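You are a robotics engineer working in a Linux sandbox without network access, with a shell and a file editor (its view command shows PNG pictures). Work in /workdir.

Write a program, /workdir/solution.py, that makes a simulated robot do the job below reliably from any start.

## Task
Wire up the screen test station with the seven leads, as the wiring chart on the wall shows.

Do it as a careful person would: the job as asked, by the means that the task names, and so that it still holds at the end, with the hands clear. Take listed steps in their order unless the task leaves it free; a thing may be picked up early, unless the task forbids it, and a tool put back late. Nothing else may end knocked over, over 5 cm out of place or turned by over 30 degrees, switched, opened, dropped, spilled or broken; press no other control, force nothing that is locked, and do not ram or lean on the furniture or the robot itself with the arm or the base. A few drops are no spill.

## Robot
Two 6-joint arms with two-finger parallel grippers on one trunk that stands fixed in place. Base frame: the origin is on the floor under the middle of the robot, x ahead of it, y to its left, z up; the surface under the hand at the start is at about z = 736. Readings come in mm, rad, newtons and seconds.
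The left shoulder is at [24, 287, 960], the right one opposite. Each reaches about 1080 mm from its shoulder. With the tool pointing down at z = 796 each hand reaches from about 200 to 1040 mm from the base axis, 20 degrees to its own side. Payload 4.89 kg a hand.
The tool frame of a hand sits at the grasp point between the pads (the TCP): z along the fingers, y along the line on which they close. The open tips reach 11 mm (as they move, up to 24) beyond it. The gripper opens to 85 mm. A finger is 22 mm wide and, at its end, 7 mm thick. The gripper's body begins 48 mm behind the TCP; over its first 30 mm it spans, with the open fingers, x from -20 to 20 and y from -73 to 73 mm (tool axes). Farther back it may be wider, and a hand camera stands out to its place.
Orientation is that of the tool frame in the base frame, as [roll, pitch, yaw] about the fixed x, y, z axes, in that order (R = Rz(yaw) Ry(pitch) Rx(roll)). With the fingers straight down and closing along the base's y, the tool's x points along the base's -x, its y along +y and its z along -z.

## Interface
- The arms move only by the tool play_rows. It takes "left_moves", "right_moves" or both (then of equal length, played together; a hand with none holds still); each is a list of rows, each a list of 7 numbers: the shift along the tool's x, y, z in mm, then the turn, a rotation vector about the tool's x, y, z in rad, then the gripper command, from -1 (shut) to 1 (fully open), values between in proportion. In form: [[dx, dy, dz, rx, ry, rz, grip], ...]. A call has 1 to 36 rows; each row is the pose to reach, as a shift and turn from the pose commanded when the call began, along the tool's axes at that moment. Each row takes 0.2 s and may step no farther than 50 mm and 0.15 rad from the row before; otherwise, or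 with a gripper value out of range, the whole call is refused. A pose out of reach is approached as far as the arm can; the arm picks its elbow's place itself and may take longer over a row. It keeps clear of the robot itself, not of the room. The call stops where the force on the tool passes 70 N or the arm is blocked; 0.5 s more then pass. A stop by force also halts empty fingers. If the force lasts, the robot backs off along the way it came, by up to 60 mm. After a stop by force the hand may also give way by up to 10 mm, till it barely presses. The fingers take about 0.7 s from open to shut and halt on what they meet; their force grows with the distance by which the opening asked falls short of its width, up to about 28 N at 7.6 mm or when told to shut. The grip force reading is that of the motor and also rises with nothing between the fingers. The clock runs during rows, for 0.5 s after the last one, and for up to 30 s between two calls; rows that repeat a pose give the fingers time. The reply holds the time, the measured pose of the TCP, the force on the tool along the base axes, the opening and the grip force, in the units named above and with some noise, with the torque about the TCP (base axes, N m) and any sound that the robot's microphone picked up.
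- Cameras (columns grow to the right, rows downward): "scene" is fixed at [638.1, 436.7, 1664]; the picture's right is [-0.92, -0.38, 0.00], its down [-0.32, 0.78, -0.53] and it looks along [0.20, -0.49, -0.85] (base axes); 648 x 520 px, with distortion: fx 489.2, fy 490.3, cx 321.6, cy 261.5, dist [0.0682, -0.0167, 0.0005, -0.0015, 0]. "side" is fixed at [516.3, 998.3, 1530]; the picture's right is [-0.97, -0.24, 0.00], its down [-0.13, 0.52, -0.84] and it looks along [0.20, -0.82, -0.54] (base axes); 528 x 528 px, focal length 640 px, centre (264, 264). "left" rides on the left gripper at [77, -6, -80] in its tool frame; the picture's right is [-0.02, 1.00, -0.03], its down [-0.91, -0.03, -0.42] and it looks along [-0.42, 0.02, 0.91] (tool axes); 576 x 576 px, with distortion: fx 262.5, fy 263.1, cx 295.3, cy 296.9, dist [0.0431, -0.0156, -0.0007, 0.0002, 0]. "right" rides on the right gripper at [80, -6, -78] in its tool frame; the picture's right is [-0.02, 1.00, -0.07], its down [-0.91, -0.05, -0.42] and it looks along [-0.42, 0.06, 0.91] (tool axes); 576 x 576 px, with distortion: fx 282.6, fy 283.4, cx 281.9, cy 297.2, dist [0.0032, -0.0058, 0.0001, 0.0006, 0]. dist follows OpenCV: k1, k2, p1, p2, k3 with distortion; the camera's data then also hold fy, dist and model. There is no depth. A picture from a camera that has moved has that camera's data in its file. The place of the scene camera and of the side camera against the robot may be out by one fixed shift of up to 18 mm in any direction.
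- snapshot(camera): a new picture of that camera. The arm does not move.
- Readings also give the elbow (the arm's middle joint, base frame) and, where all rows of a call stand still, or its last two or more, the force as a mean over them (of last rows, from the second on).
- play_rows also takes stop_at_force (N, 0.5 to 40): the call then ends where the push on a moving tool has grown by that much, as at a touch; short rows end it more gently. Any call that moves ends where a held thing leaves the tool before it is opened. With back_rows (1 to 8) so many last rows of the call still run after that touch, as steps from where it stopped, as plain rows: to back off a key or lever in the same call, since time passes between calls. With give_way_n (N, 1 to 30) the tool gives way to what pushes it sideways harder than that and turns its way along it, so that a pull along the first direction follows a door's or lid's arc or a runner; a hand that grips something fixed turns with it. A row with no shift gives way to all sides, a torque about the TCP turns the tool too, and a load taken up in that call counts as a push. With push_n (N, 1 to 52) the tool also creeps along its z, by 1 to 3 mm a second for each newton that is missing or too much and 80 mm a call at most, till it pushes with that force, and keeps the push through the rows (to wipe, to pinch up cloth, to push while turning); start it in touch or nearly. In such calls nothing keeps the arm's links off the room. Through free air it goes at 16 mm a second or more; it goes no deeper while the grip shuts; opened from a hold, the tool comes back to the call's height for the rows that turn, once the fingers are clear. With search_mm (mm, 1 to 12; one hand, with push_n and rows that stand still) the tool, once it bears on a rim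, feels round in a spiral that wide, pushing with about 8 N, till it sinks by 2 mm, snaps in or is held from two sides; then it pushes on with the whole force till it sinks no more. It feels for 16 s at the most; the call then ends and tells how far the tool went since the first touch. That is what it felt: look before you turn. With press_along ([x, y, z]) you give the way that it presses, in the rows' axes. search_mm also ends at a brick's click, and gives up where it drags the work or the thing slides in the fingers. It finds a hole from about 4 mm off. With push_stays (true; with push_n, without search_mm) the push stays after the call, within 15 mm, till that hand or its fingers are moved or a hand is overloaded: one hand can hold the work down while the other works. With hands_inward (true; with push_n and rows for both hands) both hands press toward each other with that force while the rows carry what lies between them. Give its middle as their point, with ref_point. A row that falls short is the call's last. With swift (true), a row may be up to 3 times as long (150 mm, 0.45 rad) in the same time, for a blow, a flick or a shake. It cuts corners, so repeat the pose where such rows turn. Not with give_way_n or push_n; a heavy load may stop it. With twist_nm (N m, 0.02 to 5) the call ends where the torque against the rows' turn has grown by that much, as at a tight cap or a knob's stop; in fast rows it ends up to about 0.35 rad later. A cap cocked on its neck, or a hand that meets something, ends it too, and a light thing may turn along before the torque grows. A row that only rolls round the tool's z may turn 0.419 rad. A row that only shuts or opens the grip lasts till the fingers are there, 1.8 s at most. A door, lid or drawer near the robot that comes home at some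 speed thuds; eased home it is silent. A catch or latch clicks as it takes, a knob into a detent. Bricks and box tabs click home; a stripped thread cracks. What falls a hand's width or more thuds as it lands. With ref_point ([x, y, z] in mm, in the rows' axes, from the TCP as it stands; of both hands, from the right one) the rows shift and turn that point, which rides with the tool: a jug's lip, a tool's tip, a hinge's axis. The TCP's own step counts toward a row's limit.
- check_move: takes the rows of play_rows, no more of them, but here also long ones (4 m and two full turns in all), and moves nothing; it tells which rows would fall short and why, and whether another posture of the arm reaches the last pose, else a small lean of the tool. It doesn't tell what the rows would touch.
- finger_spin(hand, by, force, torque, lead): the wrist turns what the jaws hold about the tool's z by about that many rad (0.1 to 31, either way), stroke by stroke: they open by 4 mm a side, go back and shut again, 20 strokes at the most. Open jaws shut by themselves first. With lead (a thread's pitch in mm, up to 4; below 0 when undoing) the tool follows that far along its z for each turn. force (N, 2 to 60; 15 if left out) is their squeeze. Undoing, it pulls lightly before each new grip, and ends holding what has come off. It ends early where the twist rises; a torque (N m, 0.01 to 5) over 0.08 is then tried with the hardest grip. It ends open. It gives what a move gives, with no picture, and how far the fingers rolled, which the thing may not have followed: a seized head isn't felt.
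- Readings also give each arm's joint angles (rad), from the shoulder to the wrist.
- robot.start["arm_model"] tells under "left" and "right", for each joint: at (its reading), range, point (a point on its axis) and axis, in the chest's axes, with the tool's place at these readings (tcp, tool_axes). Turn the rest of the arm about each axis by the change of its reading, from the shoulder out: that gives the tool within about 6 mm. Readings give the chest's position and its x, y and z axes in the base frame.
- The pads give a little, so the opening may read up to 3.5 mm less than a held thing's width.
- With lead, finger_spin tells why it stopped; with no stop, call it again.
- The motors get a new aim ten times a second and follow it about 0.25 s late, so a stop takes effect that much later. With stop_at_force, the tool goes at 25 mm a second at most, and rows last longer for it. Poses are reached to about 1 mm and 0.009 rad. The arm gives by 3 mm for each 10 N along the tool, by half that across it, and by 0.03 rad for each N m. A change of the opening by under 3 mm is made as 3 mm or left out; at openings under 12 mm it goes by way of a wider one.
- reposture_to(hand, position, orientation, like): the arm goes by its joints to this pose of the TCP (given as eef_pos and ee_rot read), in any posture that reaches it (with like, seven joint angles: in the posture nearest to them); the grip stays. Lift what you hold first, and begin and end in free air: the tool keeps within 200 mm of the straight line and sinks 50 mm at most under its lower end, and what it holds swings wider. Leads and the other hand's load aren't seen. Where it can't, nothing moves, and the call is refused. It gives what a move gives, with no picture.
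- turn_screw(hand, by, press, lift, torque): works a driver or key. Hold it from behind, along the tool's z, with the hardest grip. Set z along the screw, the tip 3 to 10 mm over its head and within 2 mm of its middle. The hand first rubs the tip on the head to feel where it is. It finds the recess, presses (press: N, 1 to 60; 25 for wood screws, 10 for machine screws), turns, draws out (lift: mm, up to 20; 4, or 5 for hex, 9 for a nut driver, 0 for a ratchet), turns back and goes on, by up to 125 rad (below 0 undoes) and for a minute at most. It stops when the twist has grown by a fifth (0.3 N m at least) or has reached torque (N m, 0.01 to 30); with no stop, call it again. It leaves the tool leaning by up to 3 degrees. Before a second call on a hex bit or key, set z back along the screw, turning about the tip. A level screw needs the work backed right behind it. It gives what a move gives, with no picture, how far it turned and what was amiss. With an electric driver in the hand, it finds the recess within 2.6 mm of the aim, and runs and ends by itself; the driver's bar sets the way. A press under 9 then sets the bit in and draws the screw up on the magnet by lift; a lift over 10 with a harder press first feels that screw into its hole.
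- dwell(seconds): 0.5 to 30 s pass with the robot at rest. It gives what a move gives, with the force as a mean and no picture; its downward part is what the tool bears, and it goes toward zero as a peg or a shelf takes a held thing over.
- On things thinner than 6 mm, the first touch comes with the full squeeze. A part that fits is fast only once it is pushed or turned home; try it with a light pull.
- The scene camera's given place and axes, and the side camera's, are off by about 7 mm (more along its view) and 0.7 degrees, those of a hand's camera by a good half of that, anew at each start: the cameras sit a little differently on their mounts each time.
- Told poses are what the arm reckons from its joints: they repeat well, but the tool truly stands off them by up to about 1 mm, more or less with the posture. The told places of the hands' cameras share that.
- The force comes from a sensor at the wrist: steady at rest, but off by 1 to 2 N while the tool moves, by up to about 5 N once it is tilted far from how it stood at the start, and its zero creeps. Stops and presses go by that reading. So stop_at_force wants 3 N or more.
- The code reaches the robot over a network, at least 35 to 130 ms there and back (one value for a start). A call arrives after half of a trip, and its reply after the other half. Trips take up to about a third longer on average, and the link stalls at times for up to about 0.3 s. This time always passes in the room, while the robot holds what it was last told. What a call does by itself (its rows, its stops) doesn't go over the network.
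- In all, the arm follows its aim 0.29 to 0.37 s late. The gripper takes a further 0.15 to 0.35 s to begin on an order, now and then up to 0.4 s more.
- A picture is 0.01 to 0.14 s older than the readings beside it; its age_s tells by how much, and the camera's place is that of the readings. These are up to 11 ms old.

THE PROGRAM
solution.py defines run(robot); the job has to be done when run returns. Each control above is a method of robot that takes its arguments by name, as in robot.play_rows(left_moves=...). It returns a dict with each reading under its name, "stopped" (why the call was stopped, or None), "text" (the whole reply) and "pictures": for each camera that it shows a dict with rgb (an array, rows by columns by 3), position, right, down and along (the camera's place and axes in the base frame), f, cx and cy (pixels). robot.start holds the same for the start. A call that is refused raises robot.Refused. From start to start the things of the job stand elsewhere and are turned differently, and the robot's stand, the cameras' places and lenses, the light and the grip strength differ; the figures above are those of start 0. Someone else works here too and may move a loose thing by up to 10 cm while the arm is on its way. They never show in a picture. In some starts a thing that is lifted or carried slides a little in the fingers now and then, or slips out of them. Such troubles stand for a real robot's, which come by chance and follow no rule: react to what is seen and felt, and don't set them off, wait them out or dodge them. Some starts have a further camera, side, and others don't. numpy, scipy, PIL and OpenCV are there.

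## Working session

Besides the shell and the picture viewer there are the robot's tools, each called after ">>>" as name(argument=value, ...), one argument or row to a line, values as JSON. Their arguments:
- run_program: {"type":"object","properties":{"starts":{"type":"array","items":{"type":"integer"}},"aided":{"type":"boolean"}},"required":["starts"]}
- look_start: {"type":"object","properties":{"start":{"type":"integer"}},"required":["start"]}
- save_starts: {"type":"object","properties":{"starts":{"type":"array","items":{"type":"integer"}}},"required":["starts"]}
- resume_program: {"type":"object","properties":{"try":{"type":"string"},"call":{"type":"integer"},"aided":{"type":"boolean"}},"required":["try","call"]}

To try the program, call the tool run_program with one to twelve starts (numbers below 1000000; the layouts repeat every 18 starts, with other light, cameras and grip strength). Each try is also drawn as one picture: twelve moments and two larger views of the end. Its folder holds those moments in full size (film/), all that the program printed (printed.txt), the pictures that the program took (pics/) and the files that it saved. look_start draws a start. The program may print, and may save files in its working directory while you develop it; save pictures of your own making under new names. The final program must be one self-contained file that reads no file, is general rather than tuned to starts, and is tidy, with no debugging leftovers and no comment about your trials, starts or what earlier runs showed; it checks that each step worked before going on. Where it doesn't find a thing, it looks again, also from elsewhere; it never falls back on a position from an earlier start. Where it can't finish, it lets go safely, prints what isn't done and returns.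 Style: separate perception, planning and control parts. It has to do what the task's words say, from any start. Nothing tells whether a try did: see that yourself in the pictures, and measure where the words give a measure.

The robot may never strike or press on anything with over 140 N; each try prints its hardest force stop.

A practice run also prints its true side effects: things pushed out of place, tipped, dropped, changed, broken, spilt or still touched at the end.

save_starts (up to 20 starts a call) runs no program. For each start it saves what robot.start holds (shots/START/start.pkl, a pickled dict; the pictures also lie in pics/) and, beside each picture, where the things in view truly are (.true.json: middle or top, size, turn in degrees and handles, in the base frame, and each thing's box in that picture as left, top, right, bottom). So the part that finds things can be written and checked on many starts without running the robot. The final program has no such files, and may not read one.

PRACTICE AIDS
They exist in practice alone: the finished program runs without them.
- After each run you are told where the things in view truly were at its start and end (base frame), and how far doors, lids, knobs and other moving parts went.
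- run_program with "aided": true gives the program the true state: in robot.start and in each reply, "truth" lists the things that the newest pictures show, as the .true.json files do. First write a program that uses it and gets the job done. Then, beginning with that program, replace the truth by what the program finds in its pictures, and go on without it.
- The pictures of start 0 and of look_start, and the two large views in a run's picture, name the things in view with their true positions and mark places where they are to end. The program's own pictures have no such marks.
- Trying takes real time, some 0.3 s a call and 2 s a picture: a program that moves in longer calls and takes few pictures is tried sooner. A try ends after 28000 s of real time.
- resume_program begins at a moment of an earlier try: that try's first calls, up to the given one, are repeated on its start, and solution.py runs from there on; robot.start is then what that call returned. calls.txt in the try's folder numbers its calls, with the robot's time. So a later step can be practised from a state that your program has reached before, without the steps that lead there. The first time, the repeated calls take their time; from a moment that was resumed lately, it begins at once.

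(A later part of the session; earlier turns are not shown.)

```bash
cd /workdir && cat src/50_control.py src/60_job.py
```

```text
# --------------------------------------------------------------------------------------
# Control
# --------------------------------------------------------------------------------------

class Arm:
    """One arm with its gripper and camera. readings is shared by both arms."""

    def __init__(self, robot, hand, readings):
        self.robot, self.hand, self.readings = robot, hand, readings
        self.opening = 85.0
        self.mount = np.zeros(6)
        self.sounds = []
        self.eye = self.axes.T @ (self.look().position - self.position)

    @property
    def position(self):
        return np.array(self.readings[self.hand + "_eef_pos"], float)

    @property
    def axes(self):
        return Rotation.from_euler("xyz", self.readings[self.hand + "_ee_rot"]).as_matrix()

    @property
    def force(self):
        return np.array(self.readings[self.hand + "_contact_force"], float)

    @property
    def width(self):
        return float(self.readings[self.hand + "_grip_width"])

    @property
    def holding(self):
        return self.opening == 0.0 and self.width > 1.5

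    def look(self):
        picture = self.robot.snapshot(camera=self.hand)["pictures"][self.hand]
        return View(picture, self.mount, gripper_parts(self.position, self.axes, self.width))

    def play(self, steps, **options):
        """Play (shift, turn) steps in the tool's axes; returns why they stopped, or None."""
        grip = float(np.clip(self.opening / 42.5 - 1.0, -1.0, 1.0))
        rows = [[*map(float, shift), *map(float, turn), grip] for shift, turn in steps]
        reply = self.robot.play_rows(**{self.hand + "_moves": rows}, **options)
        self.readings.update(reply)
        self.sounds += [line for line in reply["text"].splitlines() if line.startswith("heard")]
        if reply["stopped"] or "heard" in reply["text"]: print("   >>", reply["stopped"], self.force, self.sounds[-2:])  #D
        return reply["stopped"]

    def follow(self, poses, stride=40.0, rest=1, **options):
        """Go through (position, axes) poses in straight lines, then rest for some rows."""
        origin, axes = self.position, self.axes
        path, here, turned = [], origin, axes
        for there, target in poses:
            turn = Rotation.from_matrix(turned.T @ target).as_rotvec()
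            count = int(max(np.linalg.norm(there - here) / stride, np.linalg.norm(turn) / 0.12)) + 1
            path += [(here + share * (there - here), turned @ Rotation.from_rotvec(share * turn).as_matrix())
                     for share in np.arange(1, count + 1) / count]
            here, turned = there, target
        path += path[-1:] * rest
        for first in range(0, len(path), 36):
            part = path[first:first + 36]
            stopped = self.play([(axes.T @ (place - origin), Rotation.from_matrix(axes.T @ turned).as_rotvec())
                                 for place, turned in part], **options)
            if stopped:
                return stopped
            origin, axes = part[-1]
        return None

    def move(self, position, axes, **options):
        return self.follow([(np.asarray(position, float), axes)], **options)

    def shift(self, offset, **options):
        return self.move(self.position + offset, self.axes, **options)

    def grip(self, opening):
        self.opening = opening
        return self.play([(np.zeros(3), np.zeros(3))] * 2)

    def rise(self, height, **options):
        """Draw the tool back along the fingers till the TCP is at least that high."""
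        fingers = self.axes[:, 2]
        return self.shift(fingers * max(height - self.position[2], 0.0) / fingers[2], **options)

    def look_from(self, eye, axes):
        """A picture with the tool in these axes and the camera as near to eye as the arm reaches."""
        position = eye - axes @ self.eye
        outward = from_shoulder(self.hand, position, axes) * [1, 1, 0]
        self.move(position - max(overreach(self.hand, position, axes), 0) * outward / np.linalg.norm(outward), axes)
        return self.look()


def feel_table(arm, spot):
    """The table's height at a clear spot, by a light touch; None if it is not felt."""
    arm.opening = 20.0
    axes, over = tool_frame(), spot + (fingertip_reach(arm.opening) + 4) * UP
    arm.move(over + 40 * UP, axes)
    height = None
    if not arm.move(over, axes, stride=5, stop_at_force=5):
        idle = arm.force
        for _ in range(8):
            arm.shift(-1.5 * UP)
            print("   touch", (arm.position[2] - lowest_fingertip(arm.axes, arm.width) - spot[2]).round(2), arm.force - idle)  #D
            if (arm.force - idle)[2] > 2.5:
                height = arm.position[2] - lowest_fingertip(arm.axes, arm.width)
                break
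    arm.rise(spot[2] + TRAVEL_HEIGHT)
    return height


def hover(arm, grasp):
    """Bring the open fingers over a grasp."""
    arm.opening = grasp.opening
    arm.follow([(grasp.position - back * grasp.axes[:, 2], grasp.axes) for back in (110, 50)], stride=30)


def close_on(arm, grasp):
    """Go down around a plug or its cord and pinch it; returns whether something is held."""
    arm.move(grasp.position, grasp.axes, stride=5, stop_at_force=5)
    short = np.linalg.norm(grasp.position - arm.position)
    print("down", arm.axes.T @ (arm.position - grasp.position), arm.force, "opening %.1f/%.1f" % (arm.width, grasp.opening))  #D
    if short < 4.5:
        arm.grip(0.0)
    return arm.holding


def carry(arm, poses):
    """Move a held lead gently, and ease off where it snags; returns whether it arrived."""
    if not arm.follow(poses, stride=15, stop_at_force=7):
        return arm.holding
    print("! carry stopped", arm.readings["stopped"][:70], arm.force, arm.width)  #D
    for _ in range(4):
        if np.linalg.norm(arm.force) > 3:
            arm.shift(6 * arm.force / np.linalg.norm(arm.force))
    return False


def let_go(arm, obstacles, height):
    """Open as widely as there is room, so that no springy cord stays in the fingers, and rise."""
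    for widest, level in ((34.0, arm.position[2] + 32), (66.0, height)):
        least = max(arm.width + 8 * (arm.opening == 0.0), 13.0)
        arm.grip(next((opening for opening in np.arange(widest, least, -4)
                       if not hand_hits(obstacles, arm.position, arm.axes, opening)), least))
        arm.rise(level, stride=15)


def push_home(arm, held, seat):
    """Push a held plug along its socket till it clicks; returns whether it is home."""
    ahead, idle = seat.axes[:, 0], arm.force
    searches, extra = 2, 2
    arm.sounds.clear()
    for _ in range(50):
        error = seat.axes.T @ (seat.tip - held.carried(arm.position, arm.axes).tip)
        push, clicked = (idle - arm.force) @ ahead, any("snap" in sound or "click" in sound for sound in arm.sounds)
        print("   push", -error, seat.axes.T @ (arm.force - idle), arm.width, clicked)  #D
        extra -= clicked
        if extra < 0 or push > (48 if error[0] > 1 else 36) or error[0] < -4 or not arm.holding:
            break
        if push > 11 and error[0] > held.size[2] - 2.5 and searches and not clicked:
            searches -= 1
            arm.play([(np.zeros(3), np.zeros(3))] * 5, push_n=30, search_mm=5,
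                     press_along=[float(part) for part in arm.axes.T @ ahead])
            print("searched", held.colour, [l for l in arm.readings["text"].splitlines() if "first touch" in l])  #D
        else:
            steer = 0.6 * (error[0] > held.size[2] + 1.5 and push < 2)
            arm.shift(seat.axes @ [1.5, *steer * error[1:]], rest=0)
    for _ in range(6):
        if (idle - arm.force) @ ahead > 3:
            arm.shift(-min(0.3 * (idle - arm.force) @ ahead, 6.0) * ahead, rest=0)
    print("   rest", seat.axes.T @ (held.carried(arm.position, arm.axes).tip - seat.tip), seat.axes.T @ (arm.force - idle))  #D
    if not clicked: print("! no click", held.colour, error, push)  #D
    return clicked or (abs(error[0]) < 1.5 and push > 36)


# --------------------------------------------------------------------------------------
# The job
# --------------------------------------------------------------------------------------

PANELS_OF = {"left": ("driver A", "pattern generator"), "right": ("pattern generator", "driver B", "light meter")}
MOST_STEPS = 34


class Job:
    def __init__(self, robot):
        readings = dict(robot.start)
        self.arms = {hand: Arm(robot, hand, readings) for hand in HANDS}
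        self.station = None
        self.ends = None
        self.views = []
        self.proud = []

    def stand_clear(self, arm):
        arm.opening = 20.0
        arm.move([450.0, side_of(arm.hand) * 290.0, 1040.0], tool_frame())

    def measure_panels(self, arm):
        """Find the panels on a hand's side and measure them with its camera; None if that fails."""
        side, views = side_of(arm.hand), []
        for x, lean in ((620, 25), (540, 30), (690, 25)):
            views += [arm.look_from(np.array([x, side * y, 990.0]), tool_frame(0, lean)) for y in (280, 150, 20)]
            panels = find_panels(views, PANELS_OF[arm.hand])
            if panels:
                outer = panels["driver A" if side > 0 else "light meter"].point(0)
                inner = panels["pattern generator"].point(3 + side)
                views += [arm.look_from(*pose) for pose in panel_poses(arm.hand, outer, inner)]
                arm.rise(950.0)
                sightings = calibrate(views, panels)
                print("sightings", sightings)  #D
                if np.median(sightings) >= 4:
                    return panels
                arm.mount[:] = 0.0
        return None

    def find_station(self):
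        panels = {}
        for hand, arm in self.arms.items():
            panels[hand] = self.measure_panels(arm)
            self.stand_clear(arm)
        if all(panels.values()):
            self.station = Station(panels)

    def feel_table(self):
        points, room, _ = table_map(self.views, self.station)
        for hand, arm in self.arms.items():
            wish = self.station.point(-110, side_of(hand) * 150)
            score = 20 * np.minimum(room, 30) - np.linalg.norm(points - wish, axis=-1)
            height = feel_table(arm, points.reshape(-1, 3)[score.argmax()])
            print("table", hand, height, self.station.origin[2])  #D
            if height is not None and abs(height - self.station.origin[2]) < 2.5:
                self.station.table[hand] = height
            self.stand_clear(arm)

    def survey(self):
        """Look over the table and the sockets, from other places too while something is amiss."""
        station = self.station
        doubts = {socket: np.inf for socket in station.sockets if socket.filled}
        for round_ in range(3):
            self.views = [arm.look_from(*pose) for arm in sorted(self.arms.values(), key=lambda arm: arm.position[2])
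                          for pose in survey_poses(station, arm.hand, round_)]
            doubts = {socket: seat_gap(self.views, station.seat(socket)) for socket in doubts}
            print("gaps", " ".join("%s%s%.1f" % (s.lead[0][0], s.device[0], g) for s, g in doubts.items()))  #D
            for socket, gap in doubts.items():
                if socket.home_gap is None:
                    socket.home_gap = np.clip(gap, -0.7, 0.8 + socket.presses)
            doubts = {socket: gap for socket, gap in doubts.items() if gap > socket.home_gap + 1.5}
            if doubts: print("! doubts", round_, [(str(s), round(g, 1)) for s, g in doubts.items()])  #D
            for socket in [socket for socket, gap in doubts.items() if round_ and gap > station.seat(socket).size[2]]:
                del doubts[socket]
                socket.filled = False
                self.ends.append(End(socket.lead, station.seat(socket)))
            self.proud = [(socket, gap) for socket, gap in doubts.items()]
            plugs = [plug for plug in find_loose_plugs(self.views, station, list(COLOURS))
                     if plug.quality > 0.62 - 0.06 * round_]
            if self.ends is None:
                self.ends = name_ends(plugs, self.views, station)
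            track_ends(self.ends, plugs)
            print("FILLED", "".join(str(int(s.filled)) for s in station.sockets))  #D
            print("survey", len(plugs), " ".join("%s%s(%d,%d,%d|%d)" % (e.lead[0][0], e.lead[1][0], *station.local(e.plug.centre)[:2], e.plug.angles[0], 100 * e.plug.quality * e.seen) for e in self.ends), "extra", [(p.colour, station.local(p.centre)[:2], round(p.quality, 2)) for p in plugs if all(e.plug is not p for e in self.ends)])  #D
            if all(end.seen for end in self.ends) and (round_ or not doubts):
                return

    def take(self, arm, end):
        """Pick up a loose end; returns its plug in the tool's frame (or None) and whether it sits firmly."""
        station = self.station
        views = [arm.look_from(*pose) for pose in close_poses(station, arm.hand, end.plug)]
        plug = measure_plug(end.plug, views, station)
        others = [other.plug for other in self.ends if other.seen and plug
                  and np.linalg.norm((other.plug.centre - plug.centre)[:2]) > 8 and other is not end]
        grasp = plug and plan_grasp(plug, views, station, arm.hand, end.failed_holds, others)
        if not grasp:
            print("! no plug" if not plug else "! no grasp", end.lead)  #D
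            return None, False
        print("plug", station.local(plug.centre), plug.angles, round(plug.quality, 2), "hold", grasp.hold, grasp.firm, round(grasp.cost, 1))  #D
        hover(arm, grasp)
        views.append(arm.look())
        if coverage(plug, views[-1:]) < min(coverage(plug, views[:-1]) - 0.3, 0.55):
            print("! moved", end.lead, coverage(plug, views[-1:]))  #D
            return None, False
        plug = settle_plug(plug, views, station.table[arm.hand])
        if not close_on(arm, grasp):
            print("! missed", end.lead, grasp.hold, arm.width)  #D
            end.failed_holds.append(grasp.hold)
            return None, False
        held = plug.carried(-arm.axes.T @ arm.position, arm.axes.T)
        firm = grasp.firm and abs(arm.width - plug.size[0]) < 1.5
        print("held", held.centre, "width %.1f/%.1f" % (arm.width, plug.size[0]), firm)  #D
        if grasp.cost > 7 or firm != grasp.firm: print("! rough", end.lead, grasp.hold, round(grasp.cost, 1), arm.width)  #D
        if firm:
            pitch = np.degrees(np.arcsin(-held.axes[2, 0]))
            held = replace(held, centre=held.centre * [1, 0, 1], axes=tool_frame() @ frame(0, pitch))
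        return held, firm

    def lift(self, arm, held, firm):
        """Draw a held plug out from under what may lie over it, and raise it; returns whether that went well."""
        station, plug = self.station, held.carried(arm.position, arm.axes)
        out = np.zeros(3) if firm else -35 * plug.axes[:, 0] * [1, 1, 0] * (plug.axes[0, 0] > 0.2)
        if any(np.linalg.norm((seated.centre - plug.along(10))[:2]) < 45 for seated in station.seated()):
            out -= max(station.local(plug.tip + out)[0] + 50, 0) * station.axes[:, 0]
        ahead, _, height = station.local(plug.centre + out)
        up = out + arm.axes[:, 2] * (CARRY_HEIGHT - height) / arm.axes[2, 2]
        back = up - max(ahead + 60, 0) * station.axes[:, 0]
        return carry(arm, [(arm.position + shift, arm.axes) for shift in (3 * UP, out + 4 * UP, up, back)])

    def plug_in(self, arm, held, socket):
        """Bring a firmly held plug from the table into its socket; returns whether it is home."""
        seat = self.station.seat(socket, arm.hand)
        first = plug_in_hand(held, arm.look(), arm.position, arm.axes)
        position, axes = tool_pose(held, seat)
        before = -(held.size[2] + 5) * seat.axes[:, 0]
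        over = (CARRY_HEIGHT - SOCKET_HEIGHT) * UP - 55 * seat.axes[:, 0]
        way = [(position + shift, axes) for shift in (over, (over + before) / 2 * [1, 1, 0], before)]
        if not (self.lift(arm, held, True) and carry(arm, way)):
            return False
        now = plug_in_hand(held, arm.look(), arm.position, arm.axes)
        print("inhand", first.tip - held.tip, round(first.quality, 2), now.tip - held.tip, round(now.quality, 2), arm.width)  #D
        if np.linalg.norm(now.tip - first.tip) > 2.5: print("! slid", str(socket), now.tip - first.tip)  #D
        if np.linalg.norm(now.tip - first.tip) > 4:
            return False
        arm.move(position + before, axes)
        if push_home(arm, held, seat):
            return True
        carry(arm, [(arm.position + before, arm.axes)])
        return False

    def put_down(self, arm, held, end, socket):
        """Lay a held plug where it can be taken well."""
        station = self.station
        others = [other.plug for other in self.ends if other.lead == end.lead and other is not end]
        others += [station.seat(twin) for twin in station.sockets_of(end.lead) if twin.filled]
        position, axes = plan_put_down(station, self.views, arm.hand, held, held.carried(arm.position, arm.axes),
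                                       others[0].centre, socket)
        if carry(arm, [(np.append(position[:2], arm.position[2]), axes)]):
            end.failed_holds.clear()
        if arm.holding:
            arm.shift((position[2] - arm.position[2]) * UP, stride=5, stop_at_force=4)

    def attempt(self, end, socket):
        """Plug one end in, or lay it where the next attempt has it easier, or out of the way."""
        station, obstacles = self.station, self.station.obstacles()
        end.tries, end.clearings = end.tries + bool(socket), end.clearings + (not socket)
        arm = self.arms[best_hand(station, end.plug, socket)]
        print("STEP", end.lead, station.local(end.plug.centre), "->", socket and socket.device, arm.hand)  #D
        held, firm = self.take(arm, end)
        if (firm and socket and arm.hand in station.hands(socket) and stretch(arm.hand, station.seat(socket)) < 10
                and self.plug_in(arm, held, socket)):
            socket.filled, socket.home_gap = True, None
            self.ends.remove(end)
        elif held:
            if arm.holding:
                self.lift(arm, held, firm)
            if arm.holding:
                self.put_down(arm, held, end, socket)
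            end.plug = held.carried(arm.position, arm.axes)
        let_go(arm, obstacles, station.origin[2] + TRAVEL_HEIGHT)

    def press_again(self, socket, gap):
        """Push a plug back in that has come part of the way out."""
        station = self.station
        arm = self.arms[best_hand(station, station.seat(socket), socket)]
        print("! STEP press", str(socket), gap, arm.hand)  #D
        seat = station.seat(socket, arm.hand)
        plug, axes = replace(seat, centre=seat.along(-gap)), seat.axes @ tool_frame(0, LEAN)
        grasp = Grasp(0, plug.along(-4) + (6 - fingertip_reach(30)) * axes[:, 2], axes, 30.0, True, 0.0)
        socket.filled, socket.home_gap, socket.presses = False, None, socket.presses + 1
        hover(arm, grasp)
        if close_on(arm, grasp):
            push_home(arm, plug.carried(-arm.axes.T @ arm.position, arm.axes.T), seat)
        let_go(arm, station.obstacles(), station.origin[2] + TRAVEL_HEIGHT)
        socket.filled = True

    def work(self):
        for arm in self.arms.values():
            self.stand_clear(arm)
        self.find_station()
        if self.station is None:
            return
        print("EXACT", ({h: a.mount.tolist() for h, a in self.arms.items()}, {h: {n: (p.middle.tolist(), float(p.yaw), float(p.scale)) for n, p in P.items()} for h, P in self.station.panels.items()}))  #D
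        self.survey()
        self.feel_table()
        for _ in range(MOST_STEPS):
            step = next_step(self.station, self.ends)
            if self.proud:
                self.press_again(*self.proud[0])
            elif step:
                self.attempt(*step)
            else:
                print("! steps", _)  #D
                return
            self.survey()

    def report(self):
        if self.station is None:
            print("Not done: the station's sockets were not found, so no lead is plugged in.")
        elif all(socket.filled for socket in self.station.sockets):
            print("All seven leads are plugged in as the chart shows.")
        else:
            print("Not done:", "; ".join(str(socket) for socket in self.station.sockets if not socket.filled))


def run(robot):
    job = Job(robot)
    job.work()
    job.report()
```

```bash
cd /workdir && python3 w/build.py dev && cat w/build.py && cat w/r.py
```

```text
import glob,sys,re
src=''.join(open(f).read() for f in sorted(glob.glob('/workdir/src/*.py')))
mode=sys.argv[1] if len(sys.argv)>1 else 'lib'
if mode=='final':
    src=''.join(l for l in src.splitlines(True) if not l.rstrip().endswith('#D'))
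    open('/workdir/solution.py','w').write(src)
else:
    open('/workdir/w/sol.py','w').write(src)
    if mode=='dev':
        open('/workdir/solution.py','w').write(src+''.join(open(f).read() for f in sys.argv[2:])+open('/workdir/w/rec.py').read())
import sys,re; sys.path.insert(0,'/workdir/w')
from v import *
import sol
from sol import *
array=np.array
class Run:
    def __init__(s,d):
        if not d.startswith('runs'): a,b=d.split('/'); d=f'/workdir/runs/{int(a):03d}_start{b}'
        s.d=d; s.L=loadlog(d,False); s.lines=[(int(m[1]),m[2]) for l in open(d+'/debug.txt') if (m:=re.match(r'\[(\d+) \d+s\] (.*)',l))]
        ex=[t for n,t in s.lines if t.startswith('EXACT')]
        if ex:
            M,P=eval(ex[0][6:]); s.M={h:array(m) for h,m in M.items()}; P={h:{n:Panel(n,array(m),y,k) for n,(m,y,k) in p.items()} for h,p in P.items()}
        else:
            s.M={};P={}
            for h,t in zip(HANDS,[t for n,t in s.lines if t.startswith('calib')]):
                m=re.search(r'\[([^\]]*)\] ([\d.]+) (\[.*)',t); s.M[h]=array(m[1].split(),float)
                P[h]={n:Panel(n,c,y,float(m[2])) for n,(c,y) in zip(PANELS_OF[h],eval(m[3]))}
        s.st=Station(P)
        for n,t in s.lines:
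            if t.startswith('table') and 'None' not in t: s.st.table[t.split()[1]]=float(t.split()[2])
        s.snaps=[i for i,(n,kw,r) in enumerate(s.L) if n=='snapshot']
    def view(s,i): return mkview(s.L,i,s.M)
    def before(s,i,n): return [k for k in s.snaps if k<=i][-n:]
    def at(s,i):
        f=[t for n,t in s.lines if n<=i and t.startswith('FILLED')]
        if f:
            for k,c in zip(s.st.sockets,f[-1].split()[1]): k.filled=c=='1'
        return s.st
    def find(s,pre): return [(n,t) for n,t in s.lines if t.startswith(pre)]
    def mosaic(s,i,cell=2.,n=6,v=(470,-530),u=(50,-520)):
        st=s.st; P=lattice(st.origin+12*UP,st.axes[:,0],np.arange(u[0],u[1],-cell),st.axes[:,1],np.arange(v[0],v[1],-cell))
        best=np.full(P.shape[:2],1e9); out=np.zeros(P.shape)
        for k in s.before(i,n):
            w=s.view(k); c=np.linalg.norm((P-w.position-[70,0,0])[...,:2],axis=-1)+1000*(w.sample(w.clear,P)<.99)+(w.position[2]-st.origin[2])*2
            m=c<best; out[m]=w.sample(cv2.GaussianBlur(w.rgb,(0,0),cell*.3),P)[m]; best[m]=c[m]
        return out*190
if __name__=='__main__':
    R=Run(sys.argv[2])
    if sys.argv[1]=='m':
        S=[n for n,t in R.find('survey')]
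        if len(sys.argv)>3: S=[n for n in S if int(sys.argv[3])<=n<=int(sys.argv[4])]
        cols=4 if len(S)>9 else 3 if len(S)>4 else 2
        grid([R.mosaic(n,cols*.53) for n in S],cols,'/workdir/w/o.png',S)
    if sys.argv[1]=='p':
        S=[k for k in R.snaps if int(sys.argv[3])<=k<=int(sys.argv[4])]
        grid([pic(R.L,k)['rgb'][::-1,::-1] for k in S],min(3,len(S)),'/workdir/w/o.png',S)
    if sys.argv[1]=='i':
        S=[int(a) for a in sys.argv[3:]]
        grid([pic(R.L,k)['rgb'][::-1,::-1] for k in S],min(3,len(S)),'/workdir/w/o.png',S)
```

>>> run_program(
  starts=[0,1,2,3,4,5],
)

```text
start 0: the program ran to its end; ended at 2096 s after 1315 calls; force stops 0; side effects: none; picture: runs/009_start0/film.png
truly, at the start (base frame, mm): blue video lead middle [684.0, 284.0, 739.0]; blue plug middle [809.0, 279.0, 742.0], turned -95.0 degrees; blue plug middle [801.0, 254.0, 742.0], turned -94.0 degrees; red power lead middle [625.0, 155.0, 739.0]; red plug middle [728.0, 182.0, 742.0], turned -81.0 degrees; red plug middle [755.0, 101.0, 742.0], turned -121.0 degrees; yellow touch lead middle [658.0, 74.0, 739.0]; yellow plug middle [786.0, 45.0, 741.0], turned -113.0 degrees; yellow plug middle [760.0, 18.0, 741.0], turned -107.0 degrees; blue video lead middle [636.0, 1.0, 739.0]; blue plug middle [776.0, -26.0, 742.0], turned -103.0 degrees; blue plug middle [718.0, -64.0, 742.0], turned -105.0 degrees; red power lead middle [577.0, -153.0, 739.0]; red plug middle [702.0, -127.0, 742.0], turned -81.0 degrees; red plug middle [694.0, -153.0, 742.0], turned -73.0 degrees; green meter lead middle [610.0, -232.0, 740.0]
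truly, at the end (base frame, mm): blue video lead middle [712.0, 139.0, 757.0]; blue plug middle [833.0, 212.0, 775.0], turned -93.0 degrees; blue plug middle [823.0, 52.0, 775.0], turned -94.0 degrees; red power lead middle [721.0, 141.0, 760.0]; red plug middle [837.0, 253.0, 775.0], turned -93.0 degrees; red plug middle [820.0, 13.0, 775.0], turned -95.0 degrees; yellow touch lead middle [708.0, 133.0, 754.0]; yellow plug middle [831.0, 172.0, 775.0], turned -94.0 degrees; yellow plug middle [825.0, 91.0, 775.0], turned -94.0 degrees; blue video lead middle [696.0, -158.0, 753.0]; blue plug middle [814.0, -66.0, 775.0], turned -93.0 degrees; blue plug middle [801.0, -266.0, 775.0], turned -94.0 degrees; red power lead middle [709.0, -159.0, 758.0]; red plug middle [817.0, -27.0, 775.0], turned -93.0 degrees; red plug middle [798.0, -307.0, 775.0], turned -94.0 degrees; green meter lead middle [651.0, -224.0, 748.0]
[708] ! no click red [-5.2 -1.2  0.2] 25.964120126650634
[709] ! carry stopped stopped in row 1 (left hand): the force on the tool changed by as much [-1.1 -0.4  0.5] 0.0
[735] ! rough ('red', 'A') 7 10.8 3.1
[737] ! carry stopped stopped in row 5 (left hand): the force on the tool changed by as much [ 1.8 -0.5 -0.9] 3.1
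[929] ! missed ('green', 'meter') 0 18.5
[1315] Not done: green lead meter in the light meter
real 2365 cpu 164

start 1: the program ran to its end; ended at 2046 s after 1302 calls; force stops 0; side effects: none; picture: runs/009_start1/film.png
truly, at the start (base frame, mm): blue video lead middle [659.0, 208.0, 752.0]; blue plug middle [763.0, 281.0, 755.0], turned -53.0 degrees; blue plug middle [781.0, 214.0, 755.0], turned -84.0 degrees; red power lead middle [640.0, 58.0, 753.0]; red plug middle [748.0, 127.0, 755.0], turned -66.0 degrees; red plug middle [759.0, 79.0, 755.0], turned -68.0 degrees; yellow touch lead middle [617.0, 37.0, 753.0]; yellow plug middle [733.0, 22.0, 755.0], turned -116.0 degrees; yellow plug middle [734.0, -21.0, 754.0], turned -106.0 degrees; blue video lead middle [626.0, -97.0, 752.0]; blue plug middle [746.0, -85.0, 755.0], turned -105.0 degrees; blue plug middle [745.0, -114.0, 755.0], turned -76.0 degrees; red power lead middle [605.0, -204.0, 752.0]; red plug middle [703.0, -172.0, 755.0], turned -107.0 degrees; red plug middle [744.0, -241.0, 755.0], turned -107.0 degrees; green meter lead middle [575.0, -287.0, 753.0]
truly, at the end (base frame, mm): blue video lead middle [724.0, 109.0, 774.0]; blue plug middle [847.0, 188.0, 788.0], turned -93.0 degrees; blue plug middle [833.0, 28.0, 787.0], turned -95.0 degrees; red power lead middle [555.0, 17.0, 755.0]; red plug middle [489.0, 49.0, 758.0], turned -32.0 degrees; red plug middle [482.0, 17.0, 756.0], turned 17.0 degrees; yellow touch lead middle [722.0, 91.0, 770.0]; yellow plug middle [843.0, 149.0, 788.0], turned -94.0 degrees; yellow plug middle [836.0, 66.0, 788.0], turned -91.0 degrees; blue video lead middle [705.0, -188.0, 767.0]; blue plug middle [823.0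, -89.0, 787.0], turned -95.0 degrees; blue plug middle [806.0, -289.0, 787.0], turned -95.0 degrees; red power lead middle [716.0, -182.0, 774.0]; red plug middle [827.0, -50.0, 788.0], turned -95.0 degrees; red plug middle [803.0, -329.0, 787.0], turned -96.0 degrees; green meter lead middle [672.0, -253.0, 759.0]
[389] ! rough ('yellow', 'B') 4 8.0 15.2
[721] ! carry stopped stopped in row 9 (right hand): the force on the tool changed by as muc [ 2.9 -0.3  0.5] 3.7
[749] ! carry stopped stopped in row 5 (left hand): the force on the tool changed by as much [0.2 0.5 0.9] 3.3
[750] ! carry stopped stopped in row 4 (left hand): the force on the tool changed by as much [4.3 0.8 0.3] 3.3
[780] ! carry stopped stopped in row 3 (left hand): the force on the tool changed by as much [3.  0.8 0.3] 3.3
[809] ! carry stopped stopped in row 4 (right hand): the force on the tool changed by as muc [4.4 0.7 0.9] 5.9
[811] ! carry stopped stopped in row 3 (right hand): the force on the tool changed by as muc [3.4 0.3 0.9] 5.9
[841] ! carry stopped stopped in row 3 (left hand): the force on the tool changed by as much [4.7 0.8 0.6] 3.3
[870] ! carry stopped stopped in row 3 (right hand): the force on the tool changed by as muc [ 2.8 -0.3  1.3] 3.3
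[872] ! carry stopped stopped in row 3 (right hand): the force on the tool changed by as muc [3.2 0.5 0.9] 3.3
[901] ! carry stopped stopped in row 4 (left hand): the force on the tool changed by as much [ 4.5  1.3 -0.6] 3.3
[903] ! carry stopped stopped in row 2 (left hand): the force on the tool changed by as much [2.2 0.4 0.4] 3.3
[932] ! carry stopped stopped in row 3 (left hand): the force on the tool changed by as much [2.1 0.7 0.5] 3.0
[959] ! missed ('red', 'A') 12 0.0
[988] ! carry stopped stopped in row 22 (right hand): the force on the tool changed by as mu [-0.7 -0.3  0.6] 11.5
[1020] ! carry stopped stopped in row 9 (right hand): the force on the tool changed by as muc [-1.7 -0.4  1.1] 11.5
[1100] ! carry stopped stopped in row 11 (right hand): the force on the tool changed by as mu [-2.2  0.2  0.2] 11.1
[1132] ! carry stopped stopped in row 12 (right hand): the force on the tool changed by as mu [-0.9 -0.3  0.7] 11.1
[1186] ! no click red [-4.4  1.4  0.6] 28.658191589098784
[1187] ! carry stopped stopped in row 1 (right hand): the force on the tool changed by as muc [-9.1 -0.2  4.2] 11.5
[1302] Not done: red lead A in the driver A; red lead A in the pattern generator; green lead meter in the light meter
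real 2487 cpu 172

start 2: the program ran to its end; ended at 2636 s after 1534 calls; force stops 0; side effects: none; picture: runs/009_start2/film.png
truly, at the start (base frame, mm): blue video lead middle [580.0, 300.0, 751.0]; blue plug middle [675.0, 395.0, 754.0], turned -42.0 degrees; blue plug middle [676.0, 341.0, 754.0], turned -36.0 degrees; red power lead middle [700.0, 184.0, 754.0]; red plug middle [801.0, 250.0, 754.0], turned -93.0 degrees; red plug middle [824.0, 196.0, 754.0], turned -71.0 degrees; yellow touch lead middle [630.0, 181.0, 752.0]; yellow plug middle [725.0, 77.0, 754.0], turned -169.0 degrees; yellow plug middle [640.0, 72.0, 753.0], turned -144.0 degrees; blue video lead middle [609.0, -14.0, 752.0]; blue plug middle [730.0, 14.0, 754.0], turned -88.0 degrees; blue plug middle [731.0, -32.0, 754.0], turned -88.0 degrees; red power lead middle [543.0, -55.0, 754.0]; red plug middle [667.0, -76.0, 755.0], turned -123.0 degrees; red plug middle [642.0, -123.0, 754.0], turned -89.0 degrees; green meter lead middle [676.0, -152.0, 751.0]
truly, at the end (base frame, mm): blue video lead middle [699.0, 214.0, 767.0]; blue plug middle [813.0, 284.0, 786.0], turned -88.0 degrees; blue plug middle [813.0, 123.0, 786.0], turned -91.0 degrees; red power lead middle [738.0, 194.0, 784.0]; red plug middle [814.0, 325.0, 786.0], turned -90.0 degrees; red plug middle [812.0, 84.0, 786.0], turned 89.0 degrees; yellow touch lead middle [724.0, 141.0, 768.0]; yellow plug middle [813.0, 245.0, 786.0], turned -88.0 degrees; yellow plug middle [813.0, 161.0, 786.0], turned -90.0 degrees; blue video lead middle [622.0, -38.0, 761.0]; blue plug middle [811.0, 7.0, 786.0], turned -92.0 degrees; blue plug middle [592.0, -75.0, 758.0], turned -56.0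 degrees; red power lead middle [715.0, -88.0, 774.0]; red plug middle [812.0, 45.0, 786.0], turned -89.0 degrees; red plug middle [811.0, -234.0, 786.0], turned -91.0 degrees; green meter lead middle [671.0, -165.0, 761.0]
[859] ! rough ('blue', 'B') 14 17.9 4.3
[861] ! carry stopped stopped in row 11 (right hand): the force on the tool changed by as mu [ 0.5  0.5 -0.5] 4.7
[888] ! rough ('blue', 'B') 12 37.5 4.7
[917] ! rough ('blue', 'B') 10 7.3 3.6
[919] ! carry stopped stopped in row 12 (right hand): the force on the tool changed by as mu [ 3.7  1.8 -1.1] 3.6
[947] ! rough ('blue', 'B') 10 18.5 2.9
[1016] ! missed ('red', 'A') 2 18.7
[1042] ! rough ('red', 'A') 4 10.8 11.2
[1339] ! carry stopped stopped in row 20 (right hand): the force on the tool changed by as mu [-1.   0.7 -0.7] 11.2
[1371] ! carry stopped stopped in row 13 (right hand): the force on the tool changed by as mu [-0.8  0.9 -0.7] 11.2
[1436] ! doubts 0 [('blue lead B in the pattern generator', 2.0)]
[1477] ! doubts 0 [('red lead B in the pattern generator', 2.4)]
[1534] Not done: blue lead B in the driver B; green lead meter in the light meter
real 3151 cpu 226

start 3: the program ran to its end; ended at 1906 s after 1209 calls; force stops 1, the hardest at 86 N; side effects: none; picture: runs/009_start3/film.png
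truly, at the start (base frame, mm): blue video lead middle [692.0, 251.0, 738.0]; blue plug middle [756.0, 341.0, 738.0], turned -33.0 degrees; blue plug middle [825.0, 292.0, 738.0], turned -75.0 degrees; red power lead middle [638.0, 228.0, 735.0]; red plug middle [758.0, 192.0, 739.0], turned -117.0 degrees; red plug middle [737.0, 151.0, 739.0], turned -117.0 degrees; yellow touch lead middle [715.0, 116.0, 735.0]; yellow plug middle [832.0, 133.0, 738.0], turned -98.0 degrees; yellow plug middle [841.0, 75.0, 738.0], turned -101.0 degrees; blue video lead middle [711.0, 38.0, 735.0]; blue plug middle [841.0, 15.0, 738.0], turned -124.0 degrees; blue plug middle [811.0, -18.0, 738.0], turned -102.0 degrees; red power lead middle [669.0, -94.0, 736.0]; red plug middle [793.0, -77.0, 739.0], turned -93.0 degrees; red plug middle [791.0, -122.0, 739.0], turned -95.0 degrees; green meter lead middle [682.0, -136.0, 736.0]
truly, at the end (base frame, mm): blue video lead middle [741.0, 195.0, 753.0]; blue plug middle [852.0, 283.0, 772.0], turned -85.0 degrees; blue plug middle [863.0, 125.0, 772.0], turned -86.0 degrees; red power lead middle [751.0, 198.0, 756.0]; red plug middle [849.0, 325.0, 772.0], turned -85.0 degrees; red plug middle [867.0, 84.0, 772.0], turned -86.0 degrees; yellow touch lead middle [738.0, 192.0, 751.0]; yellow plug middle [855.0, 242.0, 772.0], turned -86.0 degrees; yellow plug middle [860.0, 165.0, 772.0], turned -86.0 degrees; blue video lead middle [768.0, -104.0, 750.0]; blue plug middle [872.0, 4.0, 772.0], turned -85.0 degrees; blue plug middle [887.0, -195.0, 772.0], turned -87.0 degrees; red power lead middle [782.0, -109.0, 758.0]; red plug middle [870.0, 44.0, 772.0], turned -86.0 degrees; red plug middle [891.0, -237.0, 772.0],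 turned -86.0 degrees; green meter lead middle [782.0, -201.0, 760.0]
[664] ! rough ('green', 'meter') 13 31.9 3.3
[693] ! missed ('green', 'meter') 14 0.0
[719] ! rough ('green', 'meter') 9 10.5 3.3
[998] ! carry stopped stopped in row 4 (right hand): the force on the tool changed by as muc [2.9 3.1 1. ] 6.9
[1000] ! carry stopped stopped in row 6 (right hand): the force on the tool changed by as muc [ 3.6 -0.4  0.7] 6.3
[1028] ! rough ('red', 'B') 4 8.6 11.7
[1030] ! carry stopped stopped in row 2 (right hand): the force on the tool changed by as muc [ 2.5 -1.9 -0.1] 11.7
[1048] ! doubts 0 [('red lead A in the pattern generator', 1.1)]
[1209] ! steps 30
[1209] All seven leads are plugged in as the chart shows.
real 2268 cpu 138

start 4: the program ran to its end; ended at 2320 s after 1429 calls; force stops 0; side effects: none; picture: runs/009_start4/film.png
truly, at the start (base frame, mm): blue video lead middle [610.0, 254.0, 743.0]; blue plug middle [691.0, 274.0, 744.0], turned -138.0 degrees; blue plug middle [748.0, 249.0, 744.0], turned -87.0 degrees; red power lead middle [628.0, 218.0, 741.0]; red plug middle [743.0, 153.0, 745.0], turned -128.0 degrees; red plug middle [717.0, 151.0, 745.0], turned -115.0 degrees; yellow touch lead middle [557.0, 34.0, 743.0]; yellow plug middle [676.0, 61.0, 744.0], turned -84.0 degrees; yellow plug middle [674.0, 56.0, 753.0], turned -69.0 degrees; blue video lead middle [611.0, -5.0, 743.0]; blue plug middle [730.0, -41.0, 744.0], turned -113.0 degrees; blue plug middle [709.0, -82.0, 744.0], turned -116.0 degrees; red power lead middle [606.0, -219.0, 741.0]; red plug middle [677.0, -140.0, 745.0], turned -16.0 degrees; red plug middle [740.0, -195.0, 745.0], turned -64.0 degrees; green meter lead middle [519.0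, -246.0, 741.0]
truly, at the end (base frame, mm): blue video lead middle [652.0, 130.0, 758.0]; blue plug middle [761.0, 228.0, 777.0], turned -87.0 degrees; blue plug middle [770.0, 66.0, 777.0], turned -87.0 degrees; red power lead middle [660.0, 145.0, 762.0]; red plug middle [760.0, 268.0, 777.0], turned -86.0 degrees; red plug middle [772.0, 27.0, 777.0], turned -87.0 degrees; yellow touch lead middle [662.0, 100.0, 759.0]; yellow plug middle [768.0, 105.0, 777.0], turned -86.0 degrees; yellow plug middle [763.0, 187.0, 777.0], turned -83.0 degrees; blue video lead middle [673.0, -135.0, 759.0]; blue plug middle [776.0, -51.0, 777.0], turned -87.0 degrees; blue plug middle [786.0, -251.0, 777.0], turned -89.0 degrees; red power lead middle [621.0, -124.0, 749.0]; red plug middle [774.0, -12.0, 777.0], turned -86.0 degrees; red plug middle [636.0, -299.0, 745.0], turned -130.0 degrees; green meter lead middle [680.0, -249.0, 758.0]
[819] ! carry stopped stopped in row 5 (right hand): the force on the tool changed by as muc [ 2.5  3.1 -0.6] 2.9
[877] ! carry stopped stopped in row 4 (right hand): the force on the tool changed by as muc [2.  1.7 0. ] 2.0
[1102] ! missed ('red', 'A') 8 14.8
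[1429] Not done: red lead B in the driver B
real 2777 cpu 200

start 5: the program ran to its end; ended at 2311 s after 1456 calls; force stops 0; side effects: none; picture: runs/009_start5/film.png
truly, at the start (base frame, mm): blue video lead middle [618.0, 298.0, 743.0]; blue plug middle [750.0, 273.0, 745.0], turned -125.0 degrees; blue plug middle [713.0, 263.0, 745.0], turned -85.0 degrees; red power lead middle [660.0, 165.0, 743.0]; red plug middle [756.0, 247.0, 746.0], turned -74.0 degrees; red plug middle [783.0, 188.0, 746.0], turned -57.0 degrees; yellow touch lead middle [641.0, 66.0, 743.0]; yellow plug middle [762.0, 94.0, 745.0], turned -88.0 degrees; yellow plug middle [764.0, 48.0, 745.0], turned -88.0 degrees; blue video lead middle [661.0, 105.0, 746.0]; blue plug middle [729.0, 15.0, 746.0], turned -173.0 degrees; blue plug middle [707.0, -11.0, 746.0], turned -170.0 degrees; red power lead middle [545.0, -20.0, 743.0]; red plug middle [663.0, -52.0, 746.0], turned -93.0 degrees; red plug middle [632.0, -104.0, 746.0], turned -139.0 degrees; green meter lead middle [582.0, -181.0, 743.0]
truly, at the end (base frame, mm): blue video lead middle [682.0, 178.0, 760.0]; blue plug middle [801.0, 259.0, 778.0], turned -92.0 degrees; blue plug middle [794.0, 97.0, 778.0], turned -93.0 degrees; red power lead middle [691.0, 182.0, 763.0]; red plug middle [802.0, 298.0, 777.0], turned -91.0 degrees; red plug middle [793.0, 58.0, 777.0], turned -93.0 degrees; yellow touch lead middle [678.0, 181.0, 757.0]; yellow plug middle [799.0, 220.0, 778.0], turned -92.0 degrees; yellow plug middle [796.0, 135.0, 778.0], turned -92.0 degrees; blue video lead middle [675.0, -121.0, 758.0]; blue plug middle [790.0, -19.0, 778.0], turned -92.0 degrees; blue plug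 middle [782.0, -220.0, 778.0], turned -92.0 degrees; red power lead middle [687.0, -119.0, 765.0]; red plug middle [792.0, 20.0, 778.0], turned -92.0 degrees; red plug middle [781.0, -259.0, 778.0], turned -93.0 degrees; green meter lead middle [676.0, -211.0, 760.0]
[213] ! missed ('red', 'A') 5 0.0
[836] ! no click red [-4.8 -0.9  0.5] 24.692081029042875
[837] ! carry stopped stopped in row 1 (left hand): the force on the tool changed by as much [-1.9 -1.   3. ] 0.0
[917] ! no click red [-5.  -0.  -0.7] 23.90799354904701
[918] ! carry stopped stopped in row 1 (left hand): the force on the tool changed by as much [-5.7 -0.4  0.8] 10.5
[972] ! no click red [-4.6  0.3 -0.7] 25.391751476300314
[973] ! carry stopped stopped in row 1 (left hand): the force on the tool changed by as much [-1.  -1.1  2.3] 0.0
[999] ! rough ('red', 'A') 10 11.4 3.1
[1000] ! carry stopped stopped in row 3 (left hand): the force on the tool changed by as much [-0.9  0.   0.2] 3.1
[1001] ! carry stopped stopped in row 2 (left hand): the force on the tool changed by as much [ 0.2 -0.7  0. ] 3.1
[1018] ! doubts 0 [('blue lead A in the pattern generator', inf)]
[1030] ! doubts 1 [('blue lead A in the pattern generator', 24.8)]
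[1040] ! rough ('red', 'A') 6 26.7 2.1
[1168] ! no click red [-5.4 -0.6 -0.7] 26.68811114501829
[1169] ! carry stopped stopped in row 1 (left hand): the force on the tool changed by as much [-1.6 -0.8  3.5] 0.0
[1298] ! no click red [-4.1  0.   0.2] 24.288751227302086
[1299] ! carry stopped stopped in row 1 (left hand): the force on the tool changed by as much [-7.3  0.6  4.4] 10.7
[1456] All seven leads are plugged in as the chart shows.
real 2662 cpu 158
```

```bash
cd /workdir && awk -F'[][ ]' '$2>=675 && $2<=712' runs/009_start0/debug.txt | cut -c1-200; echo; grep -h "STEP" runs/009_start0/debug.txt | cut -c1-150
```

```text
[679 1058s] guess [-304.9  197.8    5.5] [112.5  -0.    0. ] 0.95 0.98
[679 1058s] grasps [(0, 0.0), (0, 0.6), (1, 0.4), (1, 1.1), (2, 0.9), (2, 1.5), (3, 4.0), (3, 4.7), (4, 5.0), (4, 5.7), (5, 3.1), (5, 3.8), (6, 3.3), (6, 3.9), (7, 3.5), (7, 4.2), (8, 3.7), (8, 4.3), 
[679 1058s] plug [-305.3  198.2    6.2] [111.2   1.7   0. ] 0.92 hold 0 True 0.0
[681 1063s] settle red dz 0.78 [110.8   1.3   0. ] 0.989 0.91
[682 1066s] down [-0.2  0.2  0.1] [ 0.4 -1.   0. ] opening 18.5/18.3
[683 1068s] held [-2.7 -0.2 22.1] width 11.5/11.5 True
[687 1084s] inhand [ 0.6  1.  -0.2] 0.66 [-1.1  1.9  0.3] 0.76 11.5
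[688 1086s]    push [-14.2  -0.4  -0.4] [0. 0. 0.] 11.5 False
[689 1087s]    push [-12.1   0.3  -0.1] [ 0.  -0.1  0.3] 11.5 False
[690 1088s]    push [-10.9  -0.3   0.7] [-0.2  0.4  0.2] 11.5 False
[691 1088s]    push [-9.7  0.4 -0.5] [-0.1 -0.2  0.3] 11.5 False
[692 1089s]    push [-8.2  1.2 -0.2] [-2.   1.9  1.7] 11.5 False
[693 1090s]    push [-7.2  1.1 -0.4] [-4.5  2.4  1.6] 11.5 False
[694 1091s]    push [-6.4  1.2 -0.4] [-7.1  2.8  2.1] 11.5 False
[695 1092s]    push [-5.8  1.1 -0.5] [-8.7  1.9  1.9] 11.5 False
[696 1093s]    push [-5.4  1.1 -0.4] [-11.2   2.2   3. ] 11.5 False
[697 1094s]    push [-4.4  1.2 -1.1] [-15.    3.2   3.4] 11.5 False
[698 1094s]    push [-4.   1.2 -1.2] [-16.6   2.7   2.9] 11.5 False
[699 1095s]    push [-3.4  1.  -1.7] [-19.5   3.7   3.2] 11.5 False
[700 1096s]    push [-3.2  1.  -1.7] [-21.7   3.8   3.5] 11.5 False
[701 1097s]    push [-1.3  1.  -1.7] [-23.1   2.8   3.7] 11.5 False
[702 1098s]    push [-1.   1.1 -1.6] [-24.9   2.7   3.3] 11.5 False
[703 1099s]    push [ 0.1  1.3 -1.5] [-26.2   3.4   4.2] 11.5 False
[704 1100s]    push [ 2.5  1.  -1. ] [-24.2   2.9   4.5] 11.5 False
[705 1101s]    push [ 3.6  1.1 -1. ] [-26.7   3.9   4.6] 11.3 False
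[706 1102s]    push [ 5.2  1.2 -0.2] [-26.    2.1   5.3] 11.3 False
[708 1103s]    rest [5.3 0.9 0.6] [1.8 1.7 0.5]
[708 1103s] ! no click red [-5.2 -1.2  0.2] 25.964120126650634
[709 1104s]    >> stopped in row 1 (left hand): the force on the tool changed by as much as was asked; the commanded pose now lies on the row's line, as far along as the tool got [-1.1 -0.4  0.5] []
[709 1104s] ! carry stopped stopped in row 1 (left hand): the force on the tool changed by as much [-1.1 -0.4  0.5] 0.0

[88 124s] STEP ('red', 'B') [-128.6 -134.2    7. ] -> None right
[117 177s] STEP ('green', 'meter') [-117.5 -251.4    7. ] -> None right
[146 233s] STEP ('red', 'A') [-116.6  202.9    7. ] -> None left
[175 288s] STEP ('red', 'A') [-154.9  145.2    7. ] -> None left
[204 341s] STEP ('yellow', 'A') [-48.5  69.8   7. ] -> driver A left
[249 405s] STEP ('yellow', 'A') [-71.5  42.6   7. ] -> pattern generator left
[294 467s] STEP ('yellow', 'B') [ -48.2 -380.6    7. ] -> driver B right
[341 538s] STEP ('yellow', 'B') [ -53.3 -207.5    7. ] -> pattern generator right
[385 601s] STEP ('blue', 'A') [-48.  278.9   7. ] -> pattern generator left
[414 651s] STEP ('blue', 'A') [-122.2  217.9    7. ] -> pattern generator left
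[459 716s] STEP ('blue', 'A') [-62.5 291.4   7. ] -> driver A left
[505 778s] STEP ('blue', 'B') [-109.6  -43.     7. ] -> driver B right
[534 829s] STEP ('blue', 'B') [-75.5   0.4   7. ] -> pattern generator right
[580 890s] STEP ('blue', 'B') [-178.4  -74.1    7. ] -> driver B right
[629 980s] STEP ('red', 'A') [-315.6  129.2    7. ] -> pattern generator left
[673 1048s] STEP ('red', 'A') [-305.2  197.8    7. ] -> driver A left
[725 1125s] STEP ('red', 'A') [-20.4 255.2   7. ] -> driver A left
[754 1176s] STEP ('red', 'A') [-93.  264.4   7. ] -> driver A left
[800 1240s] STEP ('red', 'B') [-259.8 -114.4    7. ] -> pattern generator right
[846 1310s] STEP ('red', 'B') [-342.  -181.5    7. ] -> driver B right
[875 1363s] STEP ('red', 'B') [-279.9 -172.2    7. ] -> driver B right
[920 1434s] STEP ('green', 'meter') [-231.4 -260.     7. ] -> light meter left
[945 1468s] STEP ('green', 'meter') [-297.2 -243.3    7. ] -> pattern generator right
[996 1541s] STEP ('green', 'meter') [-171.4 -275.6    7. ] -> light meter left
[1025 1590s] STEP ('green', 'meter') [-226.  -333.1    7. ] -> light meter right
[1054 1641s] STEP ('green', 'meter') [-201.2 -370.8    7. ] -> light meter right
[1083 1693s] STEP ('green', 'meter') [-160.  -385.6    7. ] -> light meter right
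[1112 1744s] STEP ('green', 'meter') [-205.4 -375.9    7. ] -> light meter right
[1141 1796s] STEP ('green', 'meter') [-165.2 -401.6    7. ] -> light meter right
[1170 1846s] STEP ('green', 'meter') [-136.5 -368.2    7. ] -> light meter right
[1199 1896s] STEP ('green', 'meter') [-159.3 -396.5    7. ] -> light meter right
[1228 1946s] STEP ('green', 'meter') [-130.5 -364.     7. ] -> light meter right
[1257 1996s] STEP ('green', 'meter') [-155.8 -389.6    7. ] -> light meter right
[1286 2045s] STEP ('green', 'meter') [-123.7 -362.1    7. ] -> light meter right
```

```bash
cd /workdir && python3 w/r.py m 9/0 0 720
```

```text
(no output)
```

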